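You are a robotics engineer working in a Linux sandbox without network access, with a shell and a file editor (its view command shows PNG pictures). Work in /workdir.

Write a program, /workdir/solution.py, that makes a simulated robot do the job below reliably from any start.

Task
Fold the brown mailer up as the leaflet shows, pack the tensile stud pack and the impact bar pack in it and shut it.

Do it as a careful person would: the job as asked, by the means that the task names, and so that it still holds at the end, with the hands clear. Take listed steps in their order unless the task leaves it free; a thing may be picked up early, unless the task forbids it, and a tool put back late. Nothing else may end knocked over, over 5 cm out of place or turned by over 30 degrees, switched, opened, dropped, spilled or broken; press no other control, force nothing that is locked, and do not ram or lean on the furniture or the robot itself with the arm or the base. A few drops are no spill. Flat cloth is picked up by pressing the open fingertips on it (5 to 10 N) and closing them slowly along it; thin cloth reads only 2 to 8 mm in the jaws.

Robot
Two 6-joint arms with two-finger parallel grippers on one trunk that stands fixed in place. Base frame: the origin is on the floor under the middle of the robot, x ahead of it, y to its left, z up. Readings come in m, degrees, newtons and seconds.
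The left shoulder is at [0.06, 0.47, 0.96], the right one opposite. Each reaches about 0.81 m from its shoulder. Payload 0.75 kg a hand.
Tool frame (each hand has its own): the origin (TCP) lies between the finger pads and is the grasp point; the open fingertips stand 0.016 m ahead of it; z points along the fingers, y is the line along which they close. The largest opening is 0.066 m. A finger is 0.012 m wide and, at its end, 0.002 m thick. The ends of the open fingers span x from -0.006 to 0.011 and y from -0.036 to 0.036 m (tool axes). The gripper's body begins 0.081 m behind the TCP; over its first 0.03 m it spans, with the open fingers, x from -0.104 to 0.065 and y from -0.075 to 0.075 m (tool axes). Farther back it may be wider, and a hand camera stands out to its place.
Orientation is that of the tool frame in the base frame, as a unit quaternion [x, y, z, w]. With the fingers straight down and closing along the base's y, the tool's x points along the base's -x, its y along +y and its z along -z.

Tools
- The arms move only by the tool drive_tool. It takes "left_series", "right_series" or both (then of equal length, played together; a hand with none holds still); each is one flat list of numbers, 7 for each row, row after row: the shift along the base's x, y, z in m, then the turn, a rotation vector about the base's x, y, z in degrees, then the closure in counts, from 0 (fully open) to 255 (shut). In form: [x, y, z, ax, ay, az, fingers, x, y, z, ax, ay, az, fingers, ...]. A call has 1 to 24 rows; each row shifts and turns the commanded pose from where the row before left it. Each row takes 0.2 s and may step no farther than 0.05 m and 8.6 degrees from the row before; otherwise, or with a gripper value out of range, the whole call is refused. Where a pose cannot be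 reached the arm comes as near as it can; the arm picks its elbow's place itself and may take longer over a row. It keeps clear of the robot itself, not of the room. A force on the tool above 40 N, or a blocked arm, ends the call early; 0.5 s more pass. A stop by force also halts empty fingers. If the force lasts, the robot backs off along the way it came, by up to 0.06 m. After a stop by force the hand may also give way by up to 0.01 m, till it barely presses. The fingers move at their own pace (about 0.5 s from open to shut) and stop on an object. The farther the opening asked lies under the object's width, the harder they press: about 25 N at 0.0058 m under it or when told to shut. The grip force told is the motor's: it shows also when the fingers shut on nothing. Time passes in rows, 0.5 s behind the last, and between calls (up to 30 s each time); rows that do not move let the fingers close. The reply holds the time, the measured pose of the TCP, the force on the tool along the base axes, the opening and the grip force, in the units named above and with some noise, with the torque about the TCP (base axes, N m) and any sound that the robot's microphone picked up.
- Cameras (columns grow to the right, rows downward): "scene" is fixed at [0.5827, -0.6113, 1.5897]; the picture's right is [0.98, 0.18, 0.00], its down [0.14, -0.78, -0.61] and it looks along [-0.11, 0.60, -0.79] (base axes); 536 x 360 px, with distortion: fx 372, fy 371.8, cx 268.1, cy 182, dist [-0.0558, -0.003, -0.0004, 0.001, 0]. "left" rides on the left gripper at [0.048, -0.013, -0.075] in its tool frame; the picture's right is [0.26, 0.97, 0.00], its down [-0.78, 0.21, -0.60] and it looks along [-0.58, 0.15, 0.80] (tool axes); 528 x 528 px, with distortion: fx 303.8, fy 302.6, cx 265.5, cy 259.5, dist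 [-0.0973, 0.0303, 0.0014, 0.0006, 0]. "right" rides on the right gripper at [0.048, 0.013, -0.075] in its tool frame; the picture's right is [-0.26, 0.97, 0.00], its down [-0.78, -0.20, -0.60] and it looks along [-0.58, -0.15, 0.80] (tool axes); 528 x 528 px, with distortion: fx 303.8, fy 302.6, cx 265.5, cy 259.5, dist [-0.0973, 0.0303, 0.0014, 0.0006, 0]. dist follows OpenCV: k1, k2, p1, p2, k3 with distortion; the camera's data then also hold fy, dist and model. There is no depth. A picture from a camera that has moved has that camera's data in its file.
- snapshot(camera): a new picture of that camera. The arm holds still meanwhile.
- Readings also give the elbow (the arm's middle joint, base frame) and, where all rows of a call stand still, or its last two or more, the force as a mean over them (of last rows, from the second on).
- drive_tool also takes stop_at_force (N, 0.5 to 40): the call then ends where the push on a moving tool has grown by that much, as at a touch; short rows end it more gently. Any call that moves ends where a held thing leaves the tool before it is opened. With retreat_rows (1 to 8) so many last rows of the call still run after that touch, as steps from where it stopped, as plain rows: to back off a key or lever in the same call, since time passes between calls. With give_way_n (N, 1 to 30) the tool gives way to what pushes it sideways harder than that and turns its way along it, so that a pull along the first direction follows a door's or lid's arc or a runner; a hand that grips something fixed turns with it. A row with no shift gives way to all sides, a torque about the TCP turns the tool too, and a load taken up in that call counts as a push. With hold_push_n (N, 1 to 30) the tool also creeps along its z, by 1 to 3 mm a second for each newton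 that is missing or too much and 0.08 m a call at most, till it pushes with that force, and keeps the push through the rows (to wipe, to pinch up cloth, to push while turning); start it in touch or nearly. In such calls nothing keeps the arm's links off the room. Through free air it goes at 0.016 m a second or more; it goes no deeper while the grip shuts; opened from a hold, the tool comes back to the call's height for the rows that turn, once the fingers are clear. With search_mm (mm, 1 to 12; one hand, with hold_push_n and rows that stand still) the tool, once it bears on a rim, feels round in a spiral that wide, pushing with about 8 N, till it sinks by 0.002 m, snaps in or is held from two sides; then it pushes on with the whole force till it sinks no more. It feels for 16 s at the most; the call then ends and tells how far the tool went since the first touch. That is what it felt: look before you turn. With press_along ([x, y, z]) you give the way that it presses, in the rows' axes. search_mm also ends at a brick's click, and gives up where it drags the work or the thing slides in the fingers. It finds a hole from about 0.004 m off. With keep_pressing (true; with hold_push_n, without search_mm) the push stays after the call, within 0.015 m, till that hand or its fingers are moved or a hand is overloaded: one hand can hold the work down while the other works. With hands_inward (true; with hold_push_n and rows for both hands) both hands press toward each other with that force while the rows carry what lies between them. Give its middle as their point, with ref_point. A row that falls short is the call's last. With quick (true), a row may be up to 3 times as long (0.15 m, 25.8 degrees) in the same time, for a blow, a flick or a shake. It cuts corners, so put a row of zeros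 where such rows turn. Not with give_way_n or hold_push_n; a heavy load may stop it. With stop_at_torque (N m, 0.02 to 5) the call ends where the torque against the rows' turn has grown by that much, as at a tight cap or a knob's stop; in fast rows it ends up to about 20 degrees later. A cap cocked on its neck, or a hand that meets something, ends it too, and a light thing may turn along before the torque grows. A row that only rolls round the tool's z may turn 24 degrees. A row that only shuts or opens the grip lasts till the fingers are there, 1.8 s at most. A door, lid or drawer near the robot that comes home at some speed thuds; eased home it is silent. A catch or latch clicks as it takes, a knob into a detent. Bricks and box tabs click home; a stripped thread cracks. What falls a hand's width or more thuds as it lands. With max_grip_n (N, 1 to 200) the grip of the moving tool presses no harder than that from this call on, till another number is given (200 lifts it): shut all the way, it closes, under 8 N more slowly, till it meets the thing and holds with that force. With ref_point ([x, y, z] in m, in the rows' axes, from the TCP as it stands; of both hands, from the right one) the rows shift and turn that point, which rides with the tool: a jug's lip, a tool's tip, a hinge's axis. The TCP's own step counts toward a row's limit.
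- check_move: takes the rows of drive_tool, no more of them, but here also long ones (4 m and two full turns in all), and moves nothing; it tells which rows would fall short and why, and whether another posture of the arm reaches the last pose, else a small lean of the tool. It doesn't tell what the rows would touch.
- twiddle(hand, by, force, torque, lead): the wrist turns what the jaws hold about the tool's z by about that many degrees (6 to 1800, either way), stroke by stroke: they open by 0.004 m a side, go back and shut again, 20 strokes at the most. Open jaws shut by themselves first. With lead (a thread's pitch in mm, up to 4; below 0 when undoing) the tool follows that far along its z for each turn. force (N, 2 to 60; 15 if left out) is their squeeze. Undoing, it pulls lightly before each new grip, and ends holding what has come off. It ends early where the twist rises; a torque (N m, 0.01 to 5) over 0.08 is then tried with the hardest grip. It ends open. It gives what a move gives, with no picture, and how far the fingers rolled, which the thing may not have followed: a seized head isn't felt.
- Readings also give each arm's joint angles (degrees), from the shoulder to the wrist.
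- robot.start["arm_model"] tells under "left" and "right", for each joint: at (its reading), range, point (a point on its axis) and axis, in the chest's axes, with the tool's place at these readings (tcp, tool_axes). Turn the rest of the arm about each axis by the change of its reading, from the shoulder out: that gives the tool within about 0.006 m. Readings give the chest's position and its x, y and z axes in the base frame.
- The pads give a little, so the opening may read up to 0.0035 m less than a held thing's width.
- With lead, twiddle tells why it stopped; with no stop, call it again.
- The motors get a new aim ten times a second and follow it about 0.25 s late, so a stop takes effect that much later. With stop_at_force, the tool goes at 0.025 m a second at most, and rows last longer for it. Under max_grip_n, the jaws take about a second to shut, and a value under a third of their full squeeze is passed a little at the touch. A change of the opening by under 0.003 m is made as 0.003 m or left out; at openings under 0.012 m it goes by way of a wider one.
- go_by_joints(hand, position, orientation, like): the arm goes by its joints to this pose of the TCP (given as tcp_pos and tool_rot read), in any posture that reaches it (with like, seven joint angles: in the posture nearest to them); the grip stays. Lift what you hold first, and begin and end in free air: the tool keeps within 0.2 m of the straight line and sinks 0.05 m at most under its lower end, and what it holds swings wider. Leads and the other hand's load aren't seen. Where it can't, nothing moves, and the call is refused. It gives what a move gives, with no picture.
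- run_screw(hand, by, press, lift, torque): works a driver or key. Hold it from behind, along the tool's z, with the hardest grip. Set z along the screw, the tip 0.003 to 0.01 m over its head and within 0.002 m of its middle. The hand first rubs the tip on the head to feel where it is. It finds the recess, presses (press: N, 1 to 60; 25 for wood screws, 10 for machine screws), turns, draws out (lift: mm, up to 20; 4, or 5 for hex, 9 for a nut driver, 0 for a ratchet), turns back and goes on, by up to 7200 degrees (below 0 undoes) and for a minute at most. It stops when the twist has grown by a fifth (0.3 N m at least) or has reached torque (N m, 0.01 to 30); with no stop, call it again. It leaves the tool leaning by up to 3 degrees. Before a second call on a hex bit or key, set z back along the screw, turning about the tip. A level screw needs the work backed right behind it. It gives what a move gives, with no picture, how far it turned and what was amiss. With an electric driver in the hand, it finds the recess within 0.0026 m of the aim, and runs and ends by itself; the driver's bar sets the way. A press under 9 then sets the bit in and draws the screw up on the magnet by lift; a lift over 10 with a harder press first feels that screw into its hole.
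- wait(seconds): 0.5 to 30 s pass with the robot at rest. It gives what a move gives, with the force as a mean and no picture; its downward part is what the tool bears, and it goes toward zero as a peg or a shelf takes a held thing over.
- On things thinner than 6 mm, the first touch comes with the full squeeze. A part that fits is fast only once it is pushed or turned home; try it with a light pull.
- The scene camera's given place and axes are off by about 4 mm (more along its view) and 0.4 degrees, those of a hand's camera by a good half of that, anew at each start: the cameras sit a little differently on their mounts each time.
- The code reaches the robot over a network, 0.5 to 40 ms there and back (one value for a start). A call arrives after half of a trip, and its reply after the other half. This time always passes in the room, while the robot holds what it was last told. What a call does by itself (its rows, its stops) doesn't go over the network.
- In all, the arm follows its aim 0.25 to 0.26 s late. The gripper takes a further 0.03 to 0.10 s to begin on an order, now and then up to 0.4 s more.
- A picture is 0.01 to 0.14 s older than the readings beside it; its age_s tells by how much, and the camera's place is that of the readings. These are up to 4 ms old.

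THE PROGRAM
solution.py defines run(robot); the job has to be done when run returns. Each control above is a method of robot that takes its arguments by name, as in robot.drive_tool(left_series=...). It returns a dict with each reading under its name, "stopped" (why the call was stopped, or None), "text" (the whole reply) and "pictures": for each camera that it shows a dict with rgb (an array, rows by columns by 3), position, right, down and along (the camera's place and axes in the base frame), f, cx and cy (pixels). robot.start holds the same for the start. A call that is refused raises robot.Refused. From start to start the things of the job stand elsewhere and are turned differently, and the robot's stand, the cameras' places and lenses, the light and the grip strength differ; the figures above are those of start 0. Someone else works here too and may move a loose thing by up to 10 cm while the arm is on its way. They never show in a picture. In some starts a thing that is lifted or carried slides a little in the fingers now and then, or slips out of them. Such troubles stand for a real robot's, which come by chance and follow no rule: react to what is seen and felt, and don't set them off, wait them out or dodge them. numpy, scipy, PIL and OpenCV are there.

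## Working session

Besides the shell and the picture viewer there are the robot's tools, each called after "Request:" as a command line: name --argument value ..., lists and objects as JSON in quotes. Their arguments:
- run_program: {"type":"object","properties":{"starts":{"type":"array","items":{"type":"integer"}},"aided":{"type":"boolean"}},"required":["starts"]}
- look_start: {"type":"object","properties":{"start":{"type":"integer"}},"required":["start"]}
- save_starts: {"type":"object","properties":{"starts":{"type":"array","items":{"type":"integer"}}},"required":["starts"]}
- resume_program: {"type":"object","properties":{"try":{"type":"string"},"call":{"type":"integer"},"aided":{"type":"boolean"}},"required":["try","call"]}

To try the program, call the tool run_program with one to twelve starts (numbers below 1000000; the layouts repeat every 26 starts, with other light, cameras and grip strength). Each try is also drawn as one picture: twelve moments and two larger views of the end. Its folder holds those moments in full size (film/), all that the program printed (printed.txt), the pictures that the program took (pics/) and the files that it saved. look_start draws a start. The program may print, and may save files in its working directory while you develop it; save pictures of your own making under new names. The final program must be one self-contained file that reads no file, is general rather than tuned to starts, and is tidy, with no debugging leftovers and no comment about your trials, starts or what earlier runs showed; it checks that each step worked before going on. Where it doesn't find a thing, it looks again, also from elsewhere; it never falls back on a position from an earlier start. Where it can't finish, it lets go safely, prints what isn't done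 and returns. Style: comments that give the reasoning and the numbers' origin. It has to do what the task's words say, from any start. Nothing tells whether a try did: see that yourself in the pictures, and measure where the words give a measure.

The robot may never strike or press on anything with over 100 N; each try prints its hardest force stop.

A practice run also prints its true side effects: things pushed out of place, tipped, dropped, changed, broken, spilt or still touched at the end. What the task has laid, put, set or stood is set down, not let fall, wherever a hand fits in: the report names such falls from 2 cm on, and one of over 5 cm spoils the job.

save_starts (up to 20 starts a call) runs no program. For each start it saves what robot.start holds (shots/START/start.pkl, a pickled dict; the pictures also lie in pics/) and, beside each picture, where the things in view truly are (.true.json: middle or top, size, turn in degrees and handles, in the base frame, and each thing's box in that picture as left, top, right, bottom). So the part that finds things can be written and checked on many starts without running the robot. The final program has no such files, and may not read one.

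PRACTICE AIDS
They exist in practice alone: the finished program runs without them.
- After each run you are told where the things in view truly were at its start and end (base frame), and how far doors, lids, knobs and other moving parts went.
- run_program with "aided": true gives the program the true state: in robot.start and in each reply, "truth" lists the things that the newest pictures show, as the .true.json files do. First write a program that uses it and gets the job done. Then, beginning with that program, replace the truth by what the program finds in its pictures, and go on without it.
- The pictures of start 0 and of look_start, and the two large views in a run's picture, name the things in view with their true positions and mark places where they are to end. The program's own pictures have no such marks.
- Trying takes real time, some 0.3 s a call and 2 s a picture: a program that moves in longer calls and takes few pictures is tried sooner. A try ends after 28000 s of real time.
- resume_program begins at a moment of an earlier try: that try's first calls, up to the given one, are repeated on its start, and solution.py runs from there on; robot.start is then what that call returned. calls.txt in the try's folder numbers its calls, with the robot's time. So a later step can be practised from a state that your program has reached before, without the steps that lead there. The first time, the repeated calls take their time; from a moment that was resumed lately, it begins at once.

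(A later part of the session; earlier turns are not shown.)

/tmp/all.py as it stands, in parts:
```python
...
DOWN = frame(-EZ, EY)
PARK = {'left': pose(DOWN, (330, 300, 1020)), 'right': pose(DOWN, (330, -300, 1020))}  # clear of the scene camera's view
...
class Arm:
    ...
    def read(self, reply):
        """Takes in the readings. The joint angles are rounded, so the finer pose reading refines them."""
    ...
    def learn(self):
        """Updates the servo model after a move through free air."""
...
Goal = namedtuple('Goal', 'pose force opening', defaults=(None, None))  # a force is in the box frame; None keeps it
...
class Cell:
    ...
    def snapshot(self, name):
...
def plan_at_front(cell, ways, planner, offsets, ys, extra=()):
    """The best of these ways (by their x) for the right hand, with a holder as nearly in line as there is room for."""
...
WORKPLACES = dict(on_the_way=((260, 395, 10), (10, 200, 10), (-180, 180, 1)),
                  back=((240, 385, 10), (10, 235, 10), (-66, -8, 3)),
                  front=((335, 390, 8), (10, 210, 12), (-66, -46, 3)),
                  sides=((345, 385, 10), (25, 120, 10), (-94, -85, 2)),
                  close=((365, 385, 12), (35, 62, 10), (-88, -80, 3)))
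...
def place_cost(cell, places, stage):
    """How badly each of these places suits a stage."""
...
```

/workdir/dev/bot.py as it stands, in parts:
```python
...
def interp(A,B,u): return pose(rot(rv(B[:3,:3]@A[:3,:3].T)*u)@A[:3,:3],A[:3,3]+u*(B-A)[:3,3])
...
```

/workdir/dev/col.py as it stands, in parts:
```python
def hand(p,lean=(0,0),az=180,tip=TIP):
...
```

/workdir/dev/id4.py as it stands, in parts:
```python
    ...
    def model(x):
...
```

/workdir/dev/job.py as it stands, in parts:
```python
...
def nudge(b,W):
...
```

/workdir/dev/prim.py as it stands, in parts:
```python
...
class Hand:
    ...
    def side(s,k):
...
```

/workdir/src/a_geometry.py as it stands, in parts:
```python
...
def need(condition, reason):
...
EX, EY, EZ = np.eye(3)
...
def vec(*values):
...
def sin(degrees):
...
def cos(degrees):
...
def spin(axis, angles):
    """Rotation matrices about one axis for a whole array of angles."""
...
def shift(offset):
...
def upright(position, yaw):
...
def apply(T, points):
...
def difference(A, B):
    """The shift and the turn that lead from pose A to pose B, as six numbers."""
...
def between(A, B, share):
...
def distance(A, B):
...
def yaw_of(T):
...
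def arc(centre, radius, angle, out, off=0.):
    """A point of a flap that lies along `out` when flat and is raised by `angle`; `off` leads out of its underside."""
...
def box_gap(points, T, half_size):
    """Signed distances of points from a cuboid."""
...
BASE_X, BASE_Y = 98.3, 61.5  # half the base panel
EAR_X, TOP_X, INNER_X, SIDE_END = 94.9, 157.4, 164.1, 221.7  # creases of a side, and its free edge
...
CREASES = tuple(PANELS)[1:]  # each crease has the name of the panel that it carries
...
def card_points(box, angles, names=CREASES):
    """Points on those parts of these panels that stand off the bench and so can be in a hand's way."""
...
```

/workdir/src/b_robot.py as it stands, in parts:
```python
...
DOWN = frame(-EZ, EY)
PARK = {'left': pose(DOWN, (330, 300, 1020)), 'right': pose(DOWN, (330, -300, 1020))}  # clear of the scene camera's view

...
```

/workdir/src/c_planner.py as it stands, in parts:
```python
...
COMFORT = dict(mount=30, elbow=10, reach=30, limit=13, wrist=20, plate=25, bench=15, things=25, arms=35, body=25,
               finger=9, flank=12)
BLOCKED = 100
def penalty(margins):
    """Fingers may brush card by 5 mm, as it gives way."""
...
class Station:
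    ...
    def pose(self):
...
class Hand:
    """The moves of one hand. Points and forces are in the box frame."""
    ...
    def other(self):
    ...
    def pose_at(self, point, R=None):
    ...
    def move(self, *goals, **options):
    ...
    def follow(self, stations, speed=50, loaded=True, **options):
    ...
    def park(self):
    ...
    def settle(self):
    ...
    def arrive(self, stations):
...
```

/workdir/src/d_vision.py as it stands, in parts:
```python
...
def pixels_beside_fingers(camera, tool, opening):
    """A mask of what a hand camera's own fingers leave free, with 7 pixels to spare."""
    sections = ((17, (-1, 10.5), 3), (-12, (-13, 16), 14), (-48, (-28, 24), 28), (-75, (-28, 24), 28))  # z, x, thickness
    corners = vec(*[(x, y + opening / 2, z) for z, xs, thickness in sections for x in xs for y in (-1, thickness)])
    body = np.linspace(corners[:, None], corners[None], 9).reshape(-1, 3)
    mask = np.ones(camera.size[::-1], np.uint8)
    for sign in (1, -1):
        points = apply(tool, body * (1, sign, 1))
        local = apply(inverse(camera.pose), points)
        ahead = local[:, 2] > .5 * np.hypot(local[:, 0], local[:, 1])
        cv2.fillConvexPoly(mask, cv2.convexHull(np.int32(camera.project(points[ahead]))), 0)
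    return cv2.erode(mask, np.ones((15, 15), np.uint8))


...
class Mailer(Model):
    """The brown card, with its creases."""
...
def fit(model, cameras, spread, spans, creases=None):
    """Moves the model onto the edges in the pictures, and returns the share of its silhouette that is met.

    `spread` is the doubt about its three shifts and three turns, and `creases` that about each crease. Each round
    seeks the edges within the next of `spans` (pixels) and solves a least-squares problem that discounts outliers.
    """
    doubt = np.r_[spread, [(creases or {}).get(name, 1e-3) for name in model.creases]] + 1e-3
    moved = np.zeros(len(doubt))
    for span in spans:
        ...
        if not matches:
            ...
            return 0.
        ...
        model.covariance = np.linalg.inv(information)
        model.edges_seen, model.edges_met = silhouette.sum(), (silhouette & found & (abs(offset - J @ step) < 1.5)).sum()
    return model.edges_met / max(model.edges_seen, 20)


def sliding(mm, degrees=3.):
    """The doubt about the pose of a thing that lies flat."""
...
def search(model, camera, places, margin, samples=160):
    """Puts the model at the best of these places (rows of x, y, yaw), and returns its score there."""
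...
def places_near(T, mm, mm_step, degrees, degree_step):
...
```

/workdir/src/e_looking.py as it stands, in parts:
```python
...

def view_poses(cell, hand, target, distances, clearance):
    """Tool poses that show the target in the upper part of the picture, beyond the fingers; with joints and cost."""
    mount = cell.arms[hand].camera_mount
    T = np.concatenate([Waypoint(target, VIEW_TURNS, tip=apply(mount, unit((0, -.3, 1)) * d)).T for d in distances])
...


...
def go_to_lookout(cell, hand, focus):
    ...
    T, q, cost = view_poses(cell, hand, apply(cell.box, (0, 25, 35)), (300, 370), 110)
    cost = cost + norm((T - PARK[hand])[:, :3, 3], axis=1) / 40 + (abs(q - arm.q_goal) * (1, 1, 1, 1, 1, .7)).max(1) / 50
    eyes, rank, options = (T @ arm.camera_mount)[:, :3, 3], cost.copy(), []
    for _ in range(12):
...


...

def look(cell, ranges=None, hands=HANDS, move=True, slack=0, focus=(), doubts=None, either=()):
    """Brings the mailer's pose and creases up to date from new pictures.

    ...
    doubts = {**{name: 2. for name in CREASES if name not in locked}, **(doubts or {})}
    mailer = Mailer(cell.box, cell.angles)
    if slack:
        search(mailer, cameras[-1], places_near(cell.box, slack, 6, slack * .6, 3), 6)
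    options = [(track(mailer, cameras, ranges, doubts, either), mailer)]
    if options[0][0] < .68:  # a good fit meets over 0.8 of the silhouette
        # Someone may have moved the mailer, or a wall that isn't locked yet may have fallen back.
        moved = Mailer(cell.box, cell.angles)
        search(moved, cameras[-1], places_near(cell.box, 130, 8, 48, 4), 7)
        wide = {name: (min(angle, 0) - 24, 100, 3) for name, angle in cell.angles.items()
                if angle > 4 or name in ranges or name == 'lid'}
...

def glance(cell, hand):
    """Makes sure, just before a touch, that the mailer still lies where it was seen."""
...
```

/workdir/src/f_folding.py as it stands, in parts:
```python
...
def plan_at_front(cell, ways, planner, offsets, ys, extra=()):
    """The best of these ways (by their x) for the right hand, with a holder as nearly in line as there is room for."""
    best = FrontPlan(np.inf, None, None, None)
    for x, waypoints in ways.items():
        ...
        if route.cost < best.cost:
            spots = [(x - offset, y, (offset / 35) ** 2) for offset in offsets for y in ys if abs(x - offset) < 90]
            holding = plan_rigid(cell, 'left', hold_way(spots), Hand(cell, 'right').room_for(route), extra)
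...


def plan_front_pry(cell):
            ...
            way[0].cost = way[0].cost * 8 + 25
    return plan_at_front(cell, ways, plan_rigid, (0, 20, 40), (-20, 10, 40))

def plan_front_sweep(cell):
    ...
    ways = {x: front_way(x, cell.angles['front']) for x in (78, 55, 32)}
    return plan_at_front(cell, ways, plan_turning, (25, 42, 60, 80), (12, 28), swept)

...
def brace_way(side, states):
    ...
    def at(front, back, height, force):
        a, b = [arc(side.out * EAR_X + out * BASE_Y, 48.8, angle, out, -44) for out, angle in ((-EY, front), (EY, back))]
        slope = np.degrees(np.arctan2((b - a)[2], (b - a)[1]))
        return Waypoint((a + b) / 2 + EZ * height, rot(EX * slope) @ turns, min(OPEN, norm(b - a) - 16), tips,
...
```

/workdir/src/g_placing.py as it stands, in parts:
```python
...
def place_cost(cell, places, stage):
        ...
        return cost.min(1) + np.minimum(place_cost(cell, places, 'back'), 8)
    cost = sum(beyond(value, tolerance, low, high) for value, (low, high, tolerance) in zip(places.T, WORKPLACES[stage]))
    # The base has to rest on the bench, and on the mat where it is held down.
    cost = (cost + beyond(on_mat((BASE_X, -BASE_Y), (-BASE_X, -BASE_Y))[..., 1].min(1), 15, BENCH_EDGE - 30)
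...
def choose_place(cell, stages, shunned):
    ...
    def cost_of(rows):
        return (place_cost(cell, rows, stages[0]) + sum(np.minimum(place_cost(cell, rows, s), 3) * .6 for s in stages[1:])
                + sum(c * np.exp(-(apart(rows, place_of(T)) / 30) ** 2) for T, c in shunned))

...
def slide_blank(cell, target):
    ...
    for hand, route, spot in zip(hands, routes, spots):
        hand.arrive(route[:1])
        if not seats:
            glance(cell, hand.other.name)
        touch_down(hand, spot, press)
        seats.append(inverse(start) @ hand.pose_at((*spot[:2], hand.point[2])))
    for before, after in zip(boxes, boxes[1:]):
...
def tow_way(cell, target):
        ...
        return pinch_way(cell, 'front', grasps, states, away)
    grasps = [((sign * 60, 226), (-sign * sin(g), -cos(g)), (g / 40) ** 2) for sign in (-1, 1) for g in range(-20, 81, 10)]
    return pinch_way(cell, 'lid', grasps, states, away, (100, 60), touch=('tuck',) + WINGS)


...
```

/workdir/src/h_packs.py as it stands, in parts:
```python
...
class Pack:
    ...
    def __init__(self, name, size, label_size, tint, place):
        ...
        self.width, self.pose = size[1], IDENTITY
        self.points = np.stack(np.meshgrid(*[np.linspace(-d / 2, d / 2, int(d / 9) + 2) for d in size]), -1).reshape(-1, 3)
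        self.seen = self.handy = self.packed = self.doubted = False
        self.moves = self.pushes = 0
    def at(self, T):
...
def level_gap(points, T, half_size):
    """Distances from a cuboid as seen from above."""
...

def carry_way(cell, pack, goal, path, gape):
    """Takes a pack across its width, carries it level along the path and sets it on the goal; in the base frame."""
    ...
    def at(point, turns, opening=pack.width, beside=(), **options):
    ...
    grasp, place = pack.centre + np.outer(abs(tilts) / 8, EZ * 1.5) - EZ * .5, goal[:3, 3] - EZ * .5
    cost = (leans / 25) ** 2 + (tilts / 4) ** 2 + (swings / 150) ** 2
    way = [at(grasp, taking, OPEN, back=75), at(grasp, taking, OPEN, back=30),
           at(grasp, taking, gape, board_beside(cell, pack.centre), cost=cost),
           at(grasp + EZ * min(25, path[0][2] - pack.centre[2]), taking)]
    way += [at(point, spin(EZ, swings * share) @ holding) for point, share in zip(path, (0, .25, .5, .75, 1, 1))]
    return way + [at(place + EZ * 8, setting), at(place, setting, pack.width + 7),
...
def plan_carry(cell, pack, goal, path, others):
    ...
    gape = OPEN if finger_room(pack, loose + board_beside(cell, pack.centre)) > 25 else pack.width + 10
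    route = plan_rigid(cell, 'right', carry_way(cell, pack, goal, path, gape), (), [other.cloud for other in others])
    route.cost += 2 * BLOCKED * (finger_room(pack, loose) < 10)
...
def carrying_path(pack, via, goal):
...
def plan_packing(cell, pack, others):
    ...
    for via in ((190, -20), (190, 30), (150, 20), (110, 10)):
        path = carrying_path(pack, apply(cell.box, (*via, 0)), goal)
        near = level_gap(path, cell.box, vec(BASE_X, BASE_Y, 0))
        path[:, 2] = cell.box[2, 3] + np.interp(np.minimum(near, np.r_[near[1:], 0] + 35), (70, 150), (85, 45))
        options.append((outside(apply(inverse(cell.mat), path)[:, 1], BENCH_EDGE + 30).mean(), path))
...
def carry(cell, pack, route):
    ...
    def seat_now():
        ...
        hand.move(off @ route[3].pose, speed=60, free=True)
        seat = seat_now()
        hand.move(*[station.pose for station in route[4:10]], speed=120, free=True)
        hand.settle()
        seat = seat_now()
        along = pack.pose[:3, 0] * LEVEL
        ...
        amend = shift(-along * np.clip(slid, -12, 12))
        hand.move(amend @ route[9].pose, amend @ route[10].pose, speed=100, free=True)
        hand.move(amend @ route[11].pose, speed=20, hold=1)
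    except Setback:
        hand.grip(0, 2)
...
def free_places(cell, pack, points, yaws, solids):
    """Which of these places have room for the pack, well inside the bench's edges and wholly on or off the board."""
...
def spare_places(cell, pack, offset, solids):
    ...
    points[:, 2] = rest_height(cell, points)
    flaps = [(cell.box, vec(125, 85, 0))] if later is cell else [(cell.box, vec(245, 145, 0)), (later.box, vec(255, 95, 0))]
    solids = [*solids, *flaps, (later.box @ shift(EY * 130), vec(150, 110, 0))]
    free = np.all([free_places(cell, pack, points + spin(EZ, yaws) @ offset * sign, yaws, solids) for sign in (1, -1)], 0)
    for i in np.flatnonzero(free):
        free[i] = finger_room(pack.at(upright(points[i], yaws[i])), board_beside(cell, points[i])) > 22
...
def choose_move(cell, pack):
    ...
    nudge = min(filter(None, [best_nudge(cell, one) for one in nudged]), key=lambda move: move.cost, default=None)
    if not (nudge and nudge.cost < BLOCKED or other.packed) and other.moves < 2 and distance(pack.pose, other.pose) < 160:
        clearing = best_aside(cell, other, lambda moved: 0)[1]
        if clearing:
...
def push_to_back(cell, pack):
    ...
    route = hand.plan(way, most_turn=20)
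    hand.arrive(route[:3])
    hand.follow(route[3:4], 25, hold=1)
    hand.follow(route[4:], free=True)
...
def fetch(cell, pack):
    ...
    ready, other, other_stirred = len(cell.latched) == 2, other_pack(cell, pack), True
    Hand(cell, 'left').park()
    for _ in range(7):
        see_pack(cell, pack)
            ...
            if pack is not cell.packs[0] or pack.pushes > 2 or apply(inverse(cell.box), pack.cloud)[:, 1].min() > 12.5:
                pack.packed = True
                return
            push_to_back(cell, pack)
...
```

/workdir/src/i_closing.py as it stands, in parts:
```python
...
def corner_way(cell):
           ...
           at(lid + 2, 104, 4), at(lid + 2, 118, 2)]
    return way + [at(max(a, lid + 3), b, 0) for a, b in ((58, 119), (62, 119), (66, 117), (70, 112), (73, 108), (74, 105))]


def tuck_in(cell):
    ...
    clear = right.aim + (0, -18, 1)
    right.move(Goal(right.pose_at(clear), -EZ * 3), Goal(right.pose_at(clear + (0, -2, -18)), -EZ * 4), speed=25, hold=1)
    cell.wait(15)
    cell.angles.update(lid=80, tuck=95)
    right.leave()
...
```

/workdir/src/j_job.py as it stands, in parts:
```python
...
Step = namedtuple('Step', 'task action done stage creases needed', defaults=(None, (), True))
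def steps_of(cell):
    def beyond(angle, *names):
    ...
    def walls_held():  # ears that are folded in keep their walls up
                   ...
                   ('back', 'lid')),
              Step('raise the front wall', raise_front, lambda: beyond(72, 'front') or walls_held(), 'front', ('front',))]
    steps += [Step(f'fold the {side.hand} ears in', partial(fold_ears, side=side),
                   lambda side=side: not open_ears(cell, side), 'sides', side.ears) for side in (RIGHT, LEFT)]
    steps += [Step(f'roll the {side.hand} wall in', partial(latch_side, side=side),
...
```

```bash
cd /workdir; grep -h "touch_down:1707<hold_along:1714<loosen" runs/111*/log.txt | cut -c1-100; cat dev/dry2.py; awk 'length>120{print FILENAME":"FNR": "length}' src/*.py
```

```text
209 touch_down:1707<hold_along:1714<loosen_front:2059 l [75.5 40.9  2.3] e[ 0.5  0.9 -0.3] F[ -2.1  
239 touch_down:1707<hold_along:1714<loosen_front:2059 l [74.8 40.2  2.9] e[-0.2  0.2  0. ] F[ -1.1  
334 touch_down:1707<hold_along:1714<loosen_front:2059 l [75.1 40.5  3.1] e[0.1 0.5 0.2] F[-5.  -0.1 
201 touch_down:1707<hold_along:1714<loosen_front:2059 l [39.9 40.4  2.8] e[-0.1  0.4 -0.1] F[  0.3  
174 touch_down:1707<hold_along:1714<loosen_front:2059 l [-40.8  40.3   2.3] e[-0.8  0.3 -0.3] F[ -0.
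153 touch_down:1707<hold_along:1714<loosen_front:2059 l [40.7 40.4  2.4] e[ 0.7  0.4 -0.4] F[ -1.3  
# plans a whole job for ideal arms: python dry2.py LAYOUT...
import sys,pickle,json,os,time,glob,traceback,numpy as np
os.makedirs('/tmp/dry2',exist_ok=True); os.chdir('/tmp/dry2')
exec(compile(''.join(open(f).read() for f in sorted(glob.glob('/workdir/src/*.py'))),'/tmp/dry2/all.py','exec'))
OUT=[]
class Fake:
    class Refused(Exception): pass
def _drive(s,rows,**k):
    for h in rows: a=s.arms[h]; a.q=a.q_goal.copy()
Cell.drive=_drive; Cell.call=Cell.snapshot=Cell.anchor=Arm.learn=lambda *a,**k:None
def look(cell,ranges=None,hands=HANDS,**k):
    for h in hands: a=cell.arms[h]; a.q=a.q_goal=a.chain.posture(PARK[h]); a.closure=0; a.push=ZERO
glance=check_board=lambda *a:None
def clicked(c): return True
def see_pack(c,P): P.seen=True; P.pose=upright((*P.centre[:2],rest_height(c,P.centre)),yaw_of(P.pose)); look(c,hands=['right'])
def see_at_hand(c,P): c.arms['right'].opening=P.width; return True
Hand.pinch=lambda *a:None
_plan=Hand.plan
def plan(s,*a,**k):
    r=_plan(s,*a,**k)
    if r.cost>60: OUT.append(f'{sys._getframe(1).f_code.co_name}:{r.cost:.0f}')
    return r
Hand.plan=plan
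_cm=choose_move
def choose_move(c,p): m=_cm(c,p); OUT.append(f'{m.kind}-{m.pack.name[0]}{m.cost:.0f}'); return m
_rec=recover
def recover(c,x): e=sys.exc_info(); OUT.append(f'FAIL({e[1]} {[f.name for f in traceback.extract_tb(e[2])][1:4]})'); _rec(c,x)
_mr=make_room
def make_room(c): _mr(c); OUT.append(f'room{folding_room(c.board):.0f}')
def world(n):
    r=Fake(); r.start=pickle.load(open(f'/workdir/shots/{n%26}/start.pkl','rb')); c=Cell(r); look(c)
    T={t['name']:t for t in json.load(open(f'/workdir/shots/{n%26}/pics/000_scene.true.json'))['things']}; m=T['brown mailer']
    X=shift([*np.random.default_rng(n).normal(0,4,2),0]); c.box=X@c.lying_at(m['centre'][0]*1000,m['centre'][1]*1000,m['yaw'])
    c.mat=X@pickle.load(open('/workdir/dev/mats.pkl','rb'))[n%26]; x,y,a=pickle.load(open('/workdir/dev/boards.pkl','rb'))[n%26]; c.board=c.board_home=X@upright((x,y,748),a); c.packs=the_packs()
    for P in c.packs: P.pose=X@upright(np.array(T[P.name]['centre'])*1000,T[P.name]['yaw']); P.seen=True
    return c
for n in map(int,sys.argv[1:]):
    OUT.clear(); t=time.time(); c=world(n)
    try:
        for s in steps_of(c):
            if os.environ.get('ONLY')=='ready' and s.needed: break
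            carry_out(c,s)
        restore_board(c); end='ok'
    except Setback as e: end=f'STOPPED {s.task}: {e}'
    print(n,end,round(time.time()-t),*OUT,flush=True)
src/b_robot.py:12: 121
src/d_vision.py:52: 121
src/d_vision.py:267: 121
src/e_looking.py:34: 121
src/f_folding.py:523: 121
src/g_placing.py:53: 121
src/g_placing.py:85: 122
src/g_placing.py:170: 123
src/h_packs.py:19: 123
src/h_packs.py:410: 124
src/h_packs.py:412: 122
src/h_packs.py:481: 122
src/i_closing.py:121: 123
src/i_closing.py:160: 121
src/j_job.py:26: 122
```

```bash
cd /workdir; grep -n "def plan_front_pry" -A16 old/dev8/*.py | cut -c1-260 | head -30; grep -h "pry" runs/109*/log.txt | head -0; for d in runs/108* runs/109*; do f=$d/log.txt; awk '/===== .*loosen/{p=1} /===== .*back/{p=0} p' $f | grep -i "hold\|press" | tail -1 | cut -c1-90; done | head -24
```

```text
154 hold w=0 l tip [56.1 40.1  4. ] err [1.1 0.1 1.1] P [ -0.8  -0.1 -19.6] raw 20 5 box [
243 hold w=0 l tip [75.5 40.3  2.8] err [ 0.5  0.3 -0. ] P [  0.5   0.8 -11.6] raw 19 8 bo
155 hold w=0 l tip [77.6 40.3  4.2] err [2.6 0.3 1.3] P [ -1.7  -0.1 -17.7] raw 19 5 box [
196 hold w=0 l tip [75.  39.8  1.8] err [-0.  -0.2 -1.1] P [ -1.2   0.5 -13.5] raw 19 7 bo
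229 hold w=0 l tip [40.5 39.7  3.3] err [ 0.5 -0.3  0.5] P [ -0.9   1.  -11.6] raw 21 6 bo
215 hold w=0 l tip [76.4 40.1  3.2] err [1.4 0.1 0.3] P [ -0.6   0.5 -13. ] raw 17 7 box [
182 hold w=0 l tip [75.2 39.8  4.2] err [ 0.2 -0.2  1.3] P [  0.6   0.4 -17.3] raw 21 5 bo
164 hold w=0 l tip [-42.   40.2   3.4] err [-2.   0.2  0.7] P [  0.5   0.1 -19.8] raw 21 5
205 hold w=0 l tip [55.3 39.7  3.1] err [ 0.3 -0.3  0.2] P [  0.8   0.5 -17.4] raw 19 6 bo
174 hold w=0 l tip [40.2 40.6  2.8] err [0.2 0.6 0. ] P [ -0.3   0.2 -17.4] raw 21 8 box [
177 hold w=0 l tip [40.4 39.4  2. ] err [ 0.4 -0.6 -0.9] P [  0.4   0.7 -14.8] raw 21 6 bo
228 hold w=0 l tip [76.8 42.6  2.1] err [ 1.8  2.6 -0.7] P [ -1.2  -0.  -12.4] raw 19 5 bo
227 hold w=0 l tip [40.2 41.3  2.9] err [0.2 1.3 0.1] P [ -2.    0.7 -11.9] raw 21 5 box [
227 hold w=0 l tip [75.7 39.8  4.1] err [ 0.7 -0.2  1.1] P [  0.3   0.3 -16.8] raw 21 6 bo
151 hold w=0 l tip [43.4 39.3  2.2] err [ 3.4 -0.7 -0.6] P [ -1.9   0.9 -16.3] raw 16 4 bo
142 hold w=0 l tip [-40.1  39.4   2.9] err [-0.1 -0.6  0.1] P [  0.6   0.3 -17.1] raw 20 5
235 hold w=0 l tip [74.9 40.3  4.3] err [-0.1  0.3  1.4] P [ -4.4  -0.8 -14. ] raw 23 4 bo
233 hold w=0 l tip [75.8 40.6  3.9] err [0.8 0.6 1. ] P [  1.3  -0.3 -21.4] raw 16 4 box [
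185 hold w=0 l tip [38.2 39.5  2.3] err [-1.8 -0.5 -0.6] P [ -0.5   1.1 -12.8] raw 19 3 bo
211 hold w=0 l tip [73.2 39.6  2.3] err [-1.8 -0.4 -0.3] P [ -0.3   0.5 -15. ] raw 21 5 bo
163 hold w=0 l tip [40.9 41.5  2.8] err [0.9 1.5 0. ] P [ -3.8   1.5 -12.1] raw 18 4 box [
218 hold w=0 l tip [76.6 40.   3.8] err [ 1.6 -0.   0.9] P [ -0.6   0.3 -16.2] raw 20 7 bo
197 hold w=0 l tip [40.3 40.3  2.5] err [ 0.3  0.3 -0.3] P [ -1.9   0.1 -15.1] raw 20 5 bo
```

```bash
cd /workdir; cp -r src old/src9; python - <<'E'
import re
def sub(f,a,b):
    s=open(f'src/{f}.py').read(); assert s.count(a)==1,(f,a,s.count(a)); open(f'src/{f}.py','w').write(s.replace(a,b))
# front pry holder
sub('f_folding','''    """The best of these ways (by their x) for the right hand, with a holder as nearly in line as there is room for."""''',
'''    """The best of these ways (by their x) for the right hand, with a holder as nearly in line as there is room for.
    `ys` gives a cost for each y of the holder."""''')
sub('f_folding','''            spots = [(x - offset, y, (offset / 35) ** 2) for offset in offsets for y in ys if abs(x - offset) < 90]''',
'''            spots = [(x - offset, y, (offset / 35) ** 2 + ys[y])
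                     for offset in offsets for y in ys if abs(x - offset) < 90]''')
sub('f_folding','''    return plan_at_front(cell, ways, plan_rigid, (0, 20, 40), (-20, 10, 40))''',
'''    # A holder near the back crease has little leverage against the whole base tipping up.
    return plan_at_front(cell, ways, plan_rigid, (0, 20, 40), {10: 0, 25: .3, 40: 1.5})''')
sub('f_folding','''(25, 42, 60, 80), (12, 28), swept)''','''(25, 42, 60, 80), {12: 0, 28: 0}, swept)''')
sub('f_folding','''        a, b = [arc(side.out * EAR_X + out * BASE_Y, 48.8, angle, out, -44) for out, angle in ((-EY, front), (EY, back))]''',
'''        a, b = [arc(side.out * EAR_X + out * BASE_Y, 48.8, angle, out, -44)
                for out, angle in ((-EY, front), (EY, back))]''')

# looking
sub('e_looking','''        moved = Mailer(cell.box, cell.angles)
        search(moved, cameras[-1], places_near(cell.box, 130, 8, 48, 4), 7)
''','''        moved = seek_mailer(cell, cameras[-1])
''')
sub('e_looking','''def look(cell, ranges=None,''','''def seek_mailer(cell, camera):
    """The mailer where a picture suggests it, up to twice as far from its known place as someone may move it."""
    mailer = Mailer(cell.box, cell.angles)
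    search(mailer, camera, places_near(cell.box, 200, 10, 48, 6), 8, 120)
    search(mailer, camera, places_near(mailer.pose, 16, 4, 8, 2), 6)
    return mailer


def look(cell, ranges=None,''')
sub('e_looking','''    mailer = Mailer(cell.box, cell.angles)
    cameras = [cell.snapshot(hand), cell.snapshot('scene')]
    share = fit(mailer, cameras, sliding(4, 1.5), (5, 3, 2), dict.fromkeys(CREASES, 1.))
    moved = difference(cell.box, mailer.pose)
    need(mailer.edges_seen < 40 or (share > .3 and norm(moved[:2]) < 5 and abs(moved[5]) < 2.5), 'the mailer has moved')
''','''    def fitted(mailer):
        return fit(mailer, cameras, sliding(4, 1.5), (5, 3, 2), dict.fromkeys(CREASES, 1.)), mailer

    cameras = [cell.snapshot(hand), cell.snapshot('scene')]
    share, mailer = fitted(Mailer(cell.box, cell.angles))
    if share < GOOD_FIT:  # it may only be hidden; or it has slid along some of its edges, which then still fit
        share_elsewhere, elsewhere = fitted(seek_mailer(cell, cameras[-1]))
        if share_elsewhere > share + .15:
            share, mailer = share_elsewhere, elsewhere
    moved = difference(cell.box, mailer.pose)
    need(mailer.edges_seen < 40 or (share > .3 and norm(moved[:2]) < 5 and abs(moved[5]) < 2.5), 'the mailer has moved')
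''')
sub('e_looking','''    if options[0][0] < .68:  # a good fit meets over 0.8 of the silhouette
''','''    if options[0][0] < GOOD_FIT:
''')
sub('e_looking','''

def view_poses(''','''GOOD_FIT = .68  # of the silhouette; the right pose and creases mostly meet over 0.8 of it


def view_poses(''')
sub('e_looking','''    cost = cost + norm((T - PARK[hand])[:, :3, 3], axis=1) / 40 + (abs(q - arm.q_goal) * (1, 1, 1, 1, 1, .7)).max(1) / 50
''','''    cost += norm((T - PARK[hand])[:, :3, 3], axis=1) / 40 + (abs(q - arm.q_goal) * (1, 1, 1, 1, 1, .7)).max(1) / 50
''')

# packs
sub('h_packs','''def carry_way(cell, pack, goal, path, gape):''','''SWUNG = (0, .25, .5, .75, 1, 1)  # how much of its turn a carried pack has made at each point of its path


def brushing_cost(cell, pack, path, swing):
    """How near the carried pack itself comes to the card."""
    card = card_points(cell.box, cell.angles)
    stations = [upright(point, yaw_of(pack.pose) + swing * share) for point, share in zip(path, SWUNG)]
    gap = min(box_gap(card, between(A, B, share), pack.size / 2).min(initial=99)
              for A, B in zip(stations, stations[1:]) for share in np.linspace(0, 1, 5))
    return penalty(dict(pack=gap - 4))


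def carry_way(cell, pack, goal, path, gape):''')
sub('h_packs','''    cost = (leans / 25) ** 2 + (tilts / 4) ** 2 + (swings / 150) ** 2
''','''    brushing = {swing: brushing_cost(cell, pack, path, swing) for swing in set(swings)}
    cost = (leans / 25) ** 2 + (tilts / 4) ** 2 + (swings / 150) ** 2 + [brushing[swing] for swing in swings]
''')
sub('h_packs','''zip(path, (0, .25, .5, .75, 1, 1))]''','''zip(path, SWUNG)]''')
sub('c_planner','''               finger=9, flank=12)''','''               finger=9, flank=12, pack=12)''')
sub('h_packs','''carry_way(cell, pack, goal, path, gape), (), [other.cloud for other in others])''',
'''carry_way(cell, pack, goal, path, gape), None, [one.cloud for one in others])''')
sub('h_packs','''        path = carrying_path(pack, apply(cell.box, (*via, 0)), goal)
        near = level_gap(path, cell.box, vec(BASE_X, BASE_Y, 0))
        path[:, 2] = cell.box[2, 3] + np.interp(''','''        path = carrying_path(pack, apply(cell.box, (*via, 0)), goal) + EZ * cell.box[2, 3]
        near = level_gap(path, cell.box, vec(BASE_X, BASE_Y, 0))
        path[:, 2] += np.interp(''')
sub('h_packs','''        seat = seat_now()
        along = pack''','''        seat = seat_now()
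        if len(cell.latched) == 2:
            glance(cell, 'left')
        along = pack''')
sub('h_packs','''        hand.move(amend @ route[9].pose, amend @ route[10].pose, speed=100, free=True)
        hand.move(amend @ route[11].pose, speed=20, hold=1)
''','''        hand.move(amend @ route[9].pose, amend @ route[10].pose, speed=70)
        need(arm.miss < 13, f'the {pack.name} is caught on its way down')
        arm.learn()
        hand.move(amend @ route[11].pose, speed=20, hold=1)
''')
sub('h_packs','''    hand.arrive(route[:3])
    hand.follow(route[3:4], 25, hold=1)''','''    hand.arrive(route[:1])
    glance(cell, 'left')
    hand.follow(route[1:3], 80, free=True)
    hand.settle()
    hand.follow(route[3:4], 25, hold=1)''')
sub('h_packs','''    Hand(cell, 'left').park()
    for _ in range(7):''','''    if ready:
        look(cell, hands=['left'])  # that hand stays where it can watch the mailer
    else:
        Hand(cell, 'left').park()
    for _ in range(7):''')
sub('h_packs','''                pack.packed = True
''','''                glance(cell, 'left')
                pack.packed = True
''')
sub('h_packs','''        self.points = np.stack(np.meshgrid(*[np.linspace(-d / 2, d / 2, int(d / 9) + 2) for d in size]), -1).reshape(-1, 3)
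''','''        lattice = np.meshgrid(*[np.linspace(-d / 2, d / 2, int(d / 9) + 2) for d in size])
        self.points = np.stack(lattice, -1).reshape(-1, 3)
''')
sub('h_packs','''    flaps = [(cell.box, vec(125, 85, 0))] if later is cell else [(cell.box, vec(245, 145, 0)), (later.box, vec(255, 95, 0))]
    solids = [*solids, *flaps, (later.box @ shift(EY * 130), vec(150, 110, 0))]
    free = np.all([free_places(cell, pack, points + spin(EZ, yaws) @ offset * sign, yaws, solids) for sign in (1, -1)], 0)
''','''    solids = [*solids, (cell.box, vec(125, 85, 0)), (later.box @ shift(EY * 130), vec(150, 110, 0))]
    if later is not cell:
        solids += [(cell.box, vec(245, 145, 0)), (later.box, vec(255, 95, 0))]
    offsets = spin(EZ, yaws) @ offset
    free = np.all([free_places(cell, pack, points + offsets * sign, yaws, solids) for sign in (1, -1)], 0)
''')
sub('h_packs','''    if not (nudge and nudge.cost < BLOCKED or other.packed) and other.moves < 2 and distance(pack.pose, other.pose) < 160:
''','''    hemmed_in = not other.packed and distance(pack.pose, other.pose) < 160
    if hemmed_in and other.moves < 2 and not (nudge and nudge.cost < BLOCKED):
''')
sub('b_robot','''PARK = {'left': pose(DOWN, (330, 300, 1020)), 'right': pose(DOWN, (330, -300, 1020))}  # clear of the scene camera's view''',
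'''PARK = {'left': pose(DOWN, (330, 300, 1020)), 'right': pose(DOWN, (330, -300, 1020))}  # out of the scene camera's way''')
sub('d_vision','''    sections = ((17, (-1, 10.5), 3), (-12, (-13, 16), 14), (-48, (-28, 24), 28), (-75, (-28, 24), 28))  # z, x, thickness
''','''    sections = ((17, (-1, 10.5), 3), (-12, (-13, 16), 14), (-48, (-28, 24), 28), (-75, (-28, 24), 28))
''')
sub('d_vision','''        model.edges_seen, model.edges_met = silhouette.sum(), (silhouette & found & (abs(offset - J @ step) < 1.5)).sum()
''','''        model.edges_seen = silhouette.sum()
        model.edges_met = (silhouette & found & (abs(offset - J @ step) < 1.5)).sum()
''')
sub('g_placing','''    cost = sum(beyond(value, tolerance, low, high) for value, (low, high, tolerance) in zip(places.T, WORKPLACES[stage]))
''','''    cost = sum(beyond(value, tolerance, *span) for value, (*span, tolerance) in zip(places.T, WORKPLACES[stage]))
''')
sub('g_placing','''        return (place_cost(cell, rows, stages[0]) + sum(np.minimum(place_cost(cell, rows, s), 3) * .6 for s in stages[1:])
                + sum(''','''        now, *later = [place_cost(cell, rows, stage) for stage in stages]
        return (now + sum(np.minimum(cost, 3) * .6 for cost in later)
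                + sum(''')
sub('g_placing','''    grasps = [((sign * 60, 226), (-sign * sin(g), -cos(g)), (g / 40) ** 2) for sign in (-1, 1) for g in range(-20, 81, 10)]
''','''    grasps = [((sign * 60, 226), (-sign * sin(g), -cos(g)), (g / 40) ** 2)
              for sign in (-1, 1) for g in range(-20, 81, 10)]
''')
sub('i_closing','''    return way + [at(max(a, lid + 3), b, 0) for a, b in ((58, 119), (62, 119), (66, 117), (70, 112), (73, 108), (74, 105))]
''','''    lowering = (58, 119), (62, 119), (66, 117), (70, 112), (73, 108), (74, 105)
    return way + [at(max(lid_now, lid + 3), tuck_now, 0) for lid_now, tuck_now in lowering]
''')
sub('i_closing','''    right.move(Goal(right.pose_at(clear), -EZ * 3), Goal(right.pose_at(clear + (0, -2, -18)), -EZ * 4), speed=25, hold=1)
''','''    right.move(Goal(right.pose_at(clear), -EZ * 3), Goal(right.pose_at(clear + (0, -2, -18)), -EZ * 4),
               speed=25, hold=1)
''')
sub('j_job','''              Step('raise the front wall', raise_front, lambda: beyond(72, 'front') or walls_held(), 'front', ('front',))]
''','''              Step('raise the front wall', raise_front, lambda: beyond(72, 'front') or walls_held(), 'front',
                   ('front',))]
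''')
E
sed -n 1,10p src/e_looking.py; awk 'length>120{print FILENAME":"FNR": "length}' src/*.py; sed -n 130,215p src/c_planner.py
```

```text
# ----------------------------------------------------------------------------------------------------------------------
# Looking at the mailer
# ----------------------------------------------------------------------------------------------------------------------

VIEW_TURNS = downward_turns(66, 11, 30)
STILL = .5  # seconds for the arm to come to rest, since a picture is older than its readings
GOOD_FIT = .68  # of the silhouette; the right pose and creases mostly meet over 0.8 of it


def view_poses(cell, hand, target, distances, clearance):
    return found, q[kept], kept


class Waypoint:
    """A place for a point of the tool, with all the orientations that may be chosen there.

    point    in the box frame; in that of `box` if the mailer will lie there, or in the base frame if `world` is set
    turns    the orientations, and `cost` what each is worth avoiding
    tip      the tool's point that goes there; with `normal`, the fingertip's corner that is foremost along it
    back     how far the hand stays back along its fingers
    angles   creases that will have changed by then; `touch` names the panels worked on, `ignore` those held
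    """

    def __init__(self, point, turns=ANY_TURN, opening=0., tip=TIP, normal=None, cost=0., angles=None, touch=(),
                 ignore=(), back=0., force=ZERO, things=None, box=None, world=False):
        self.R = R = np.asarray(turns)
        self.opening, self.force, self.cost = opening, force, cost + np.zeros(len(R))
        self.angles, self.touch, self.ignore = angles or {}, touch, ignore
        self.things, self.box, self.world = things, box, world
        self.tip = np.broadcast_to(np.asarray(tip, float), (len(R), 3))
        self.point = point - back * R[:, :, 2]
        if normal is not None:
            self.point = self.point - np.outer((normal @ R @ TIP_CORNERS.T).max(1), normal)
        self.T = poses(R, self.point - np.einsum('nij,nj->ni', R, self.tip))

    def mailer_pose(self, cell):
        return cell.box if self.box is None else self.box

    def origin(self, cell):
        return IDENTITY if self.world else self.mailer_pose(cell)

    def surroundings(self, cell, extra):
        """The arguments that `margins` needs for this waypoint, apart from those about the card; and those."""
        box, angles = self.mailer_pose(cell), cell.angles_with(self.angles)
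        others = [name for name in CREASES if name not in self.touch and name not in self.ignore]
        push = cell.box[:3, :3] @ self.force * (norm(self.force) > 11)
        return (dict(opening=self.opening, things=self.things, push=push),
                dict(card=np.vstack([card_points(box, angles, others), *extra]),
                     touched=card_points(box, angles, self.touch)))


class Station:
    """A waypoint with its orientation chosen."""

    def __init__(self, cell, waypoint, index):
        self.cell, self.waypoint, self.index = cell, waypoint, index
        self.R, self.point, self.tip = waypoint.R[index], waypoint.point[index], waypoint.tip[index]
        self.opening, self.force, self.angles = waypoint.opening, waypoint.force, waypoint.angles

    @property
    def pose(self):
        return self.waypoint.origin(self.cell) @ self.waypoint.T[self.index]


class Route(list):
    """The stations of a move, and the cost of the margins used up along it."""

    def __init__(self, cell, waypoints, choices, cost):
        super().__init__(Station(cell, waypoint, index) for waypoint, index in zip(waypoints, choices))
        self.cost = cost


def plan_turning(cell, hand, waypoints, avoid=None, extra=(), most_turn=30.):
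    """The chain of orientations that keeps best clear and turns least, found by dynamic programming."""
    layers = []
    total = last_q = last_R = None
    for waypoint in waypoints:
        near, card = waypoint.surroundings(cell, extra)
        T = waypoint.origin(cell) @ waypoint.T
        found, q, kept = margins(cell, hand, T, avoid=avoid, rank=waypoint.cost, **near, **card)
        cost, R, before = penalty(found) + waypoint.cost[kept], waypoint.R[kept].reshape(-1, 9), None
        if layers:
            turn = np.degrees(np.arccos(np.clip((R @ last_R.T - 1) / 2, -1, 1)))
            roll = np.max([abs(q[:, j, None] - last_q[:, j]) for j in (3, 5)], 0)  # the wrist mustn't flip
            ways = total + (turn / 12) ** 2 + (roll / 40) ** 2 + 200 * (turn > most_turn) + 200 * (roll > 60)
            before, cost = ways.argmin(1), cost + ways.min(1)
        total, last_q, last_R = cost, q, R
        layers.append((kept, before))
    choices, i = [], total.argmin()
    for kept, before in layers[::-1]:
        choices.insert(0, kept[i])
        i = None if before is None else before[i]
    return Route(cell, waypoints, choices, total.min())


def plan_rigid(cell, hand, waypoints, avoid=None, extra=()):
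```

```bash
cd /workdir && ls && wc -l src/*.py && cat mk.sh rep.sh
```

```text
__pycache__
b.sh
crop.sh
dev
ed.py
l.sh
last.sh
lg.sh
log.txt
mk.sh
mont.py
old
pics
rep.sh
runs
shots
solution.py
src
start0
sum.sh
view
   291 src/a_geometry.py
   416 src/b_robot.py
   376 src/c_planner.py
   335 src/d_vision.py
   285 src/e_looking.py
   665 src/f_folding.py
   223 src/g_placing.py
   600 src/h_packs.py
   183 src/i_closing.py
   111 src/j_job.py
  3485 total
# sh mk.sh [probe|resume]
cd /workdir; cat src/*.py > solution.py
[ -n "$1" ] && cat dev/probe.py >> solution.py
[ "$1" = resume ] && cat dev/resume.py >> solution.py
python -m py_compile solution.py; wc -l solution.py
# sh rep.sh N : summary of the last N tries
cd /workdir; date
for d in $(ls -td runs/* | head -$1 | sort); do echo "## $d $(tail -2 $d/printed.txt)"; [ -f $d/log.txt ] || continue; grep -A22 CRASH $d/log.txt | grep -v '\^\^\|~~'
awk '/^=====/{n=$0; sub(/^===== /,"",n); sub(/ call.*/,"",n); c[n]++; if(c[n]>1) print "  again:",$0} /^FAILED|^SKIPPED/{print "  "$0} /^move/{m=m" "$2"-"substr($3,1,1)$4} /^  !!/{ if($0!~/click/ && $0!~/held thing/) print substr($0,1,150)} END{print "  moves:"m}' $d/log.txt | cut -c1-220; grep -A1 "  look" $d/log.txt | tail -2 | grep "look\|TRUE" | cut -c1-330; done
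```

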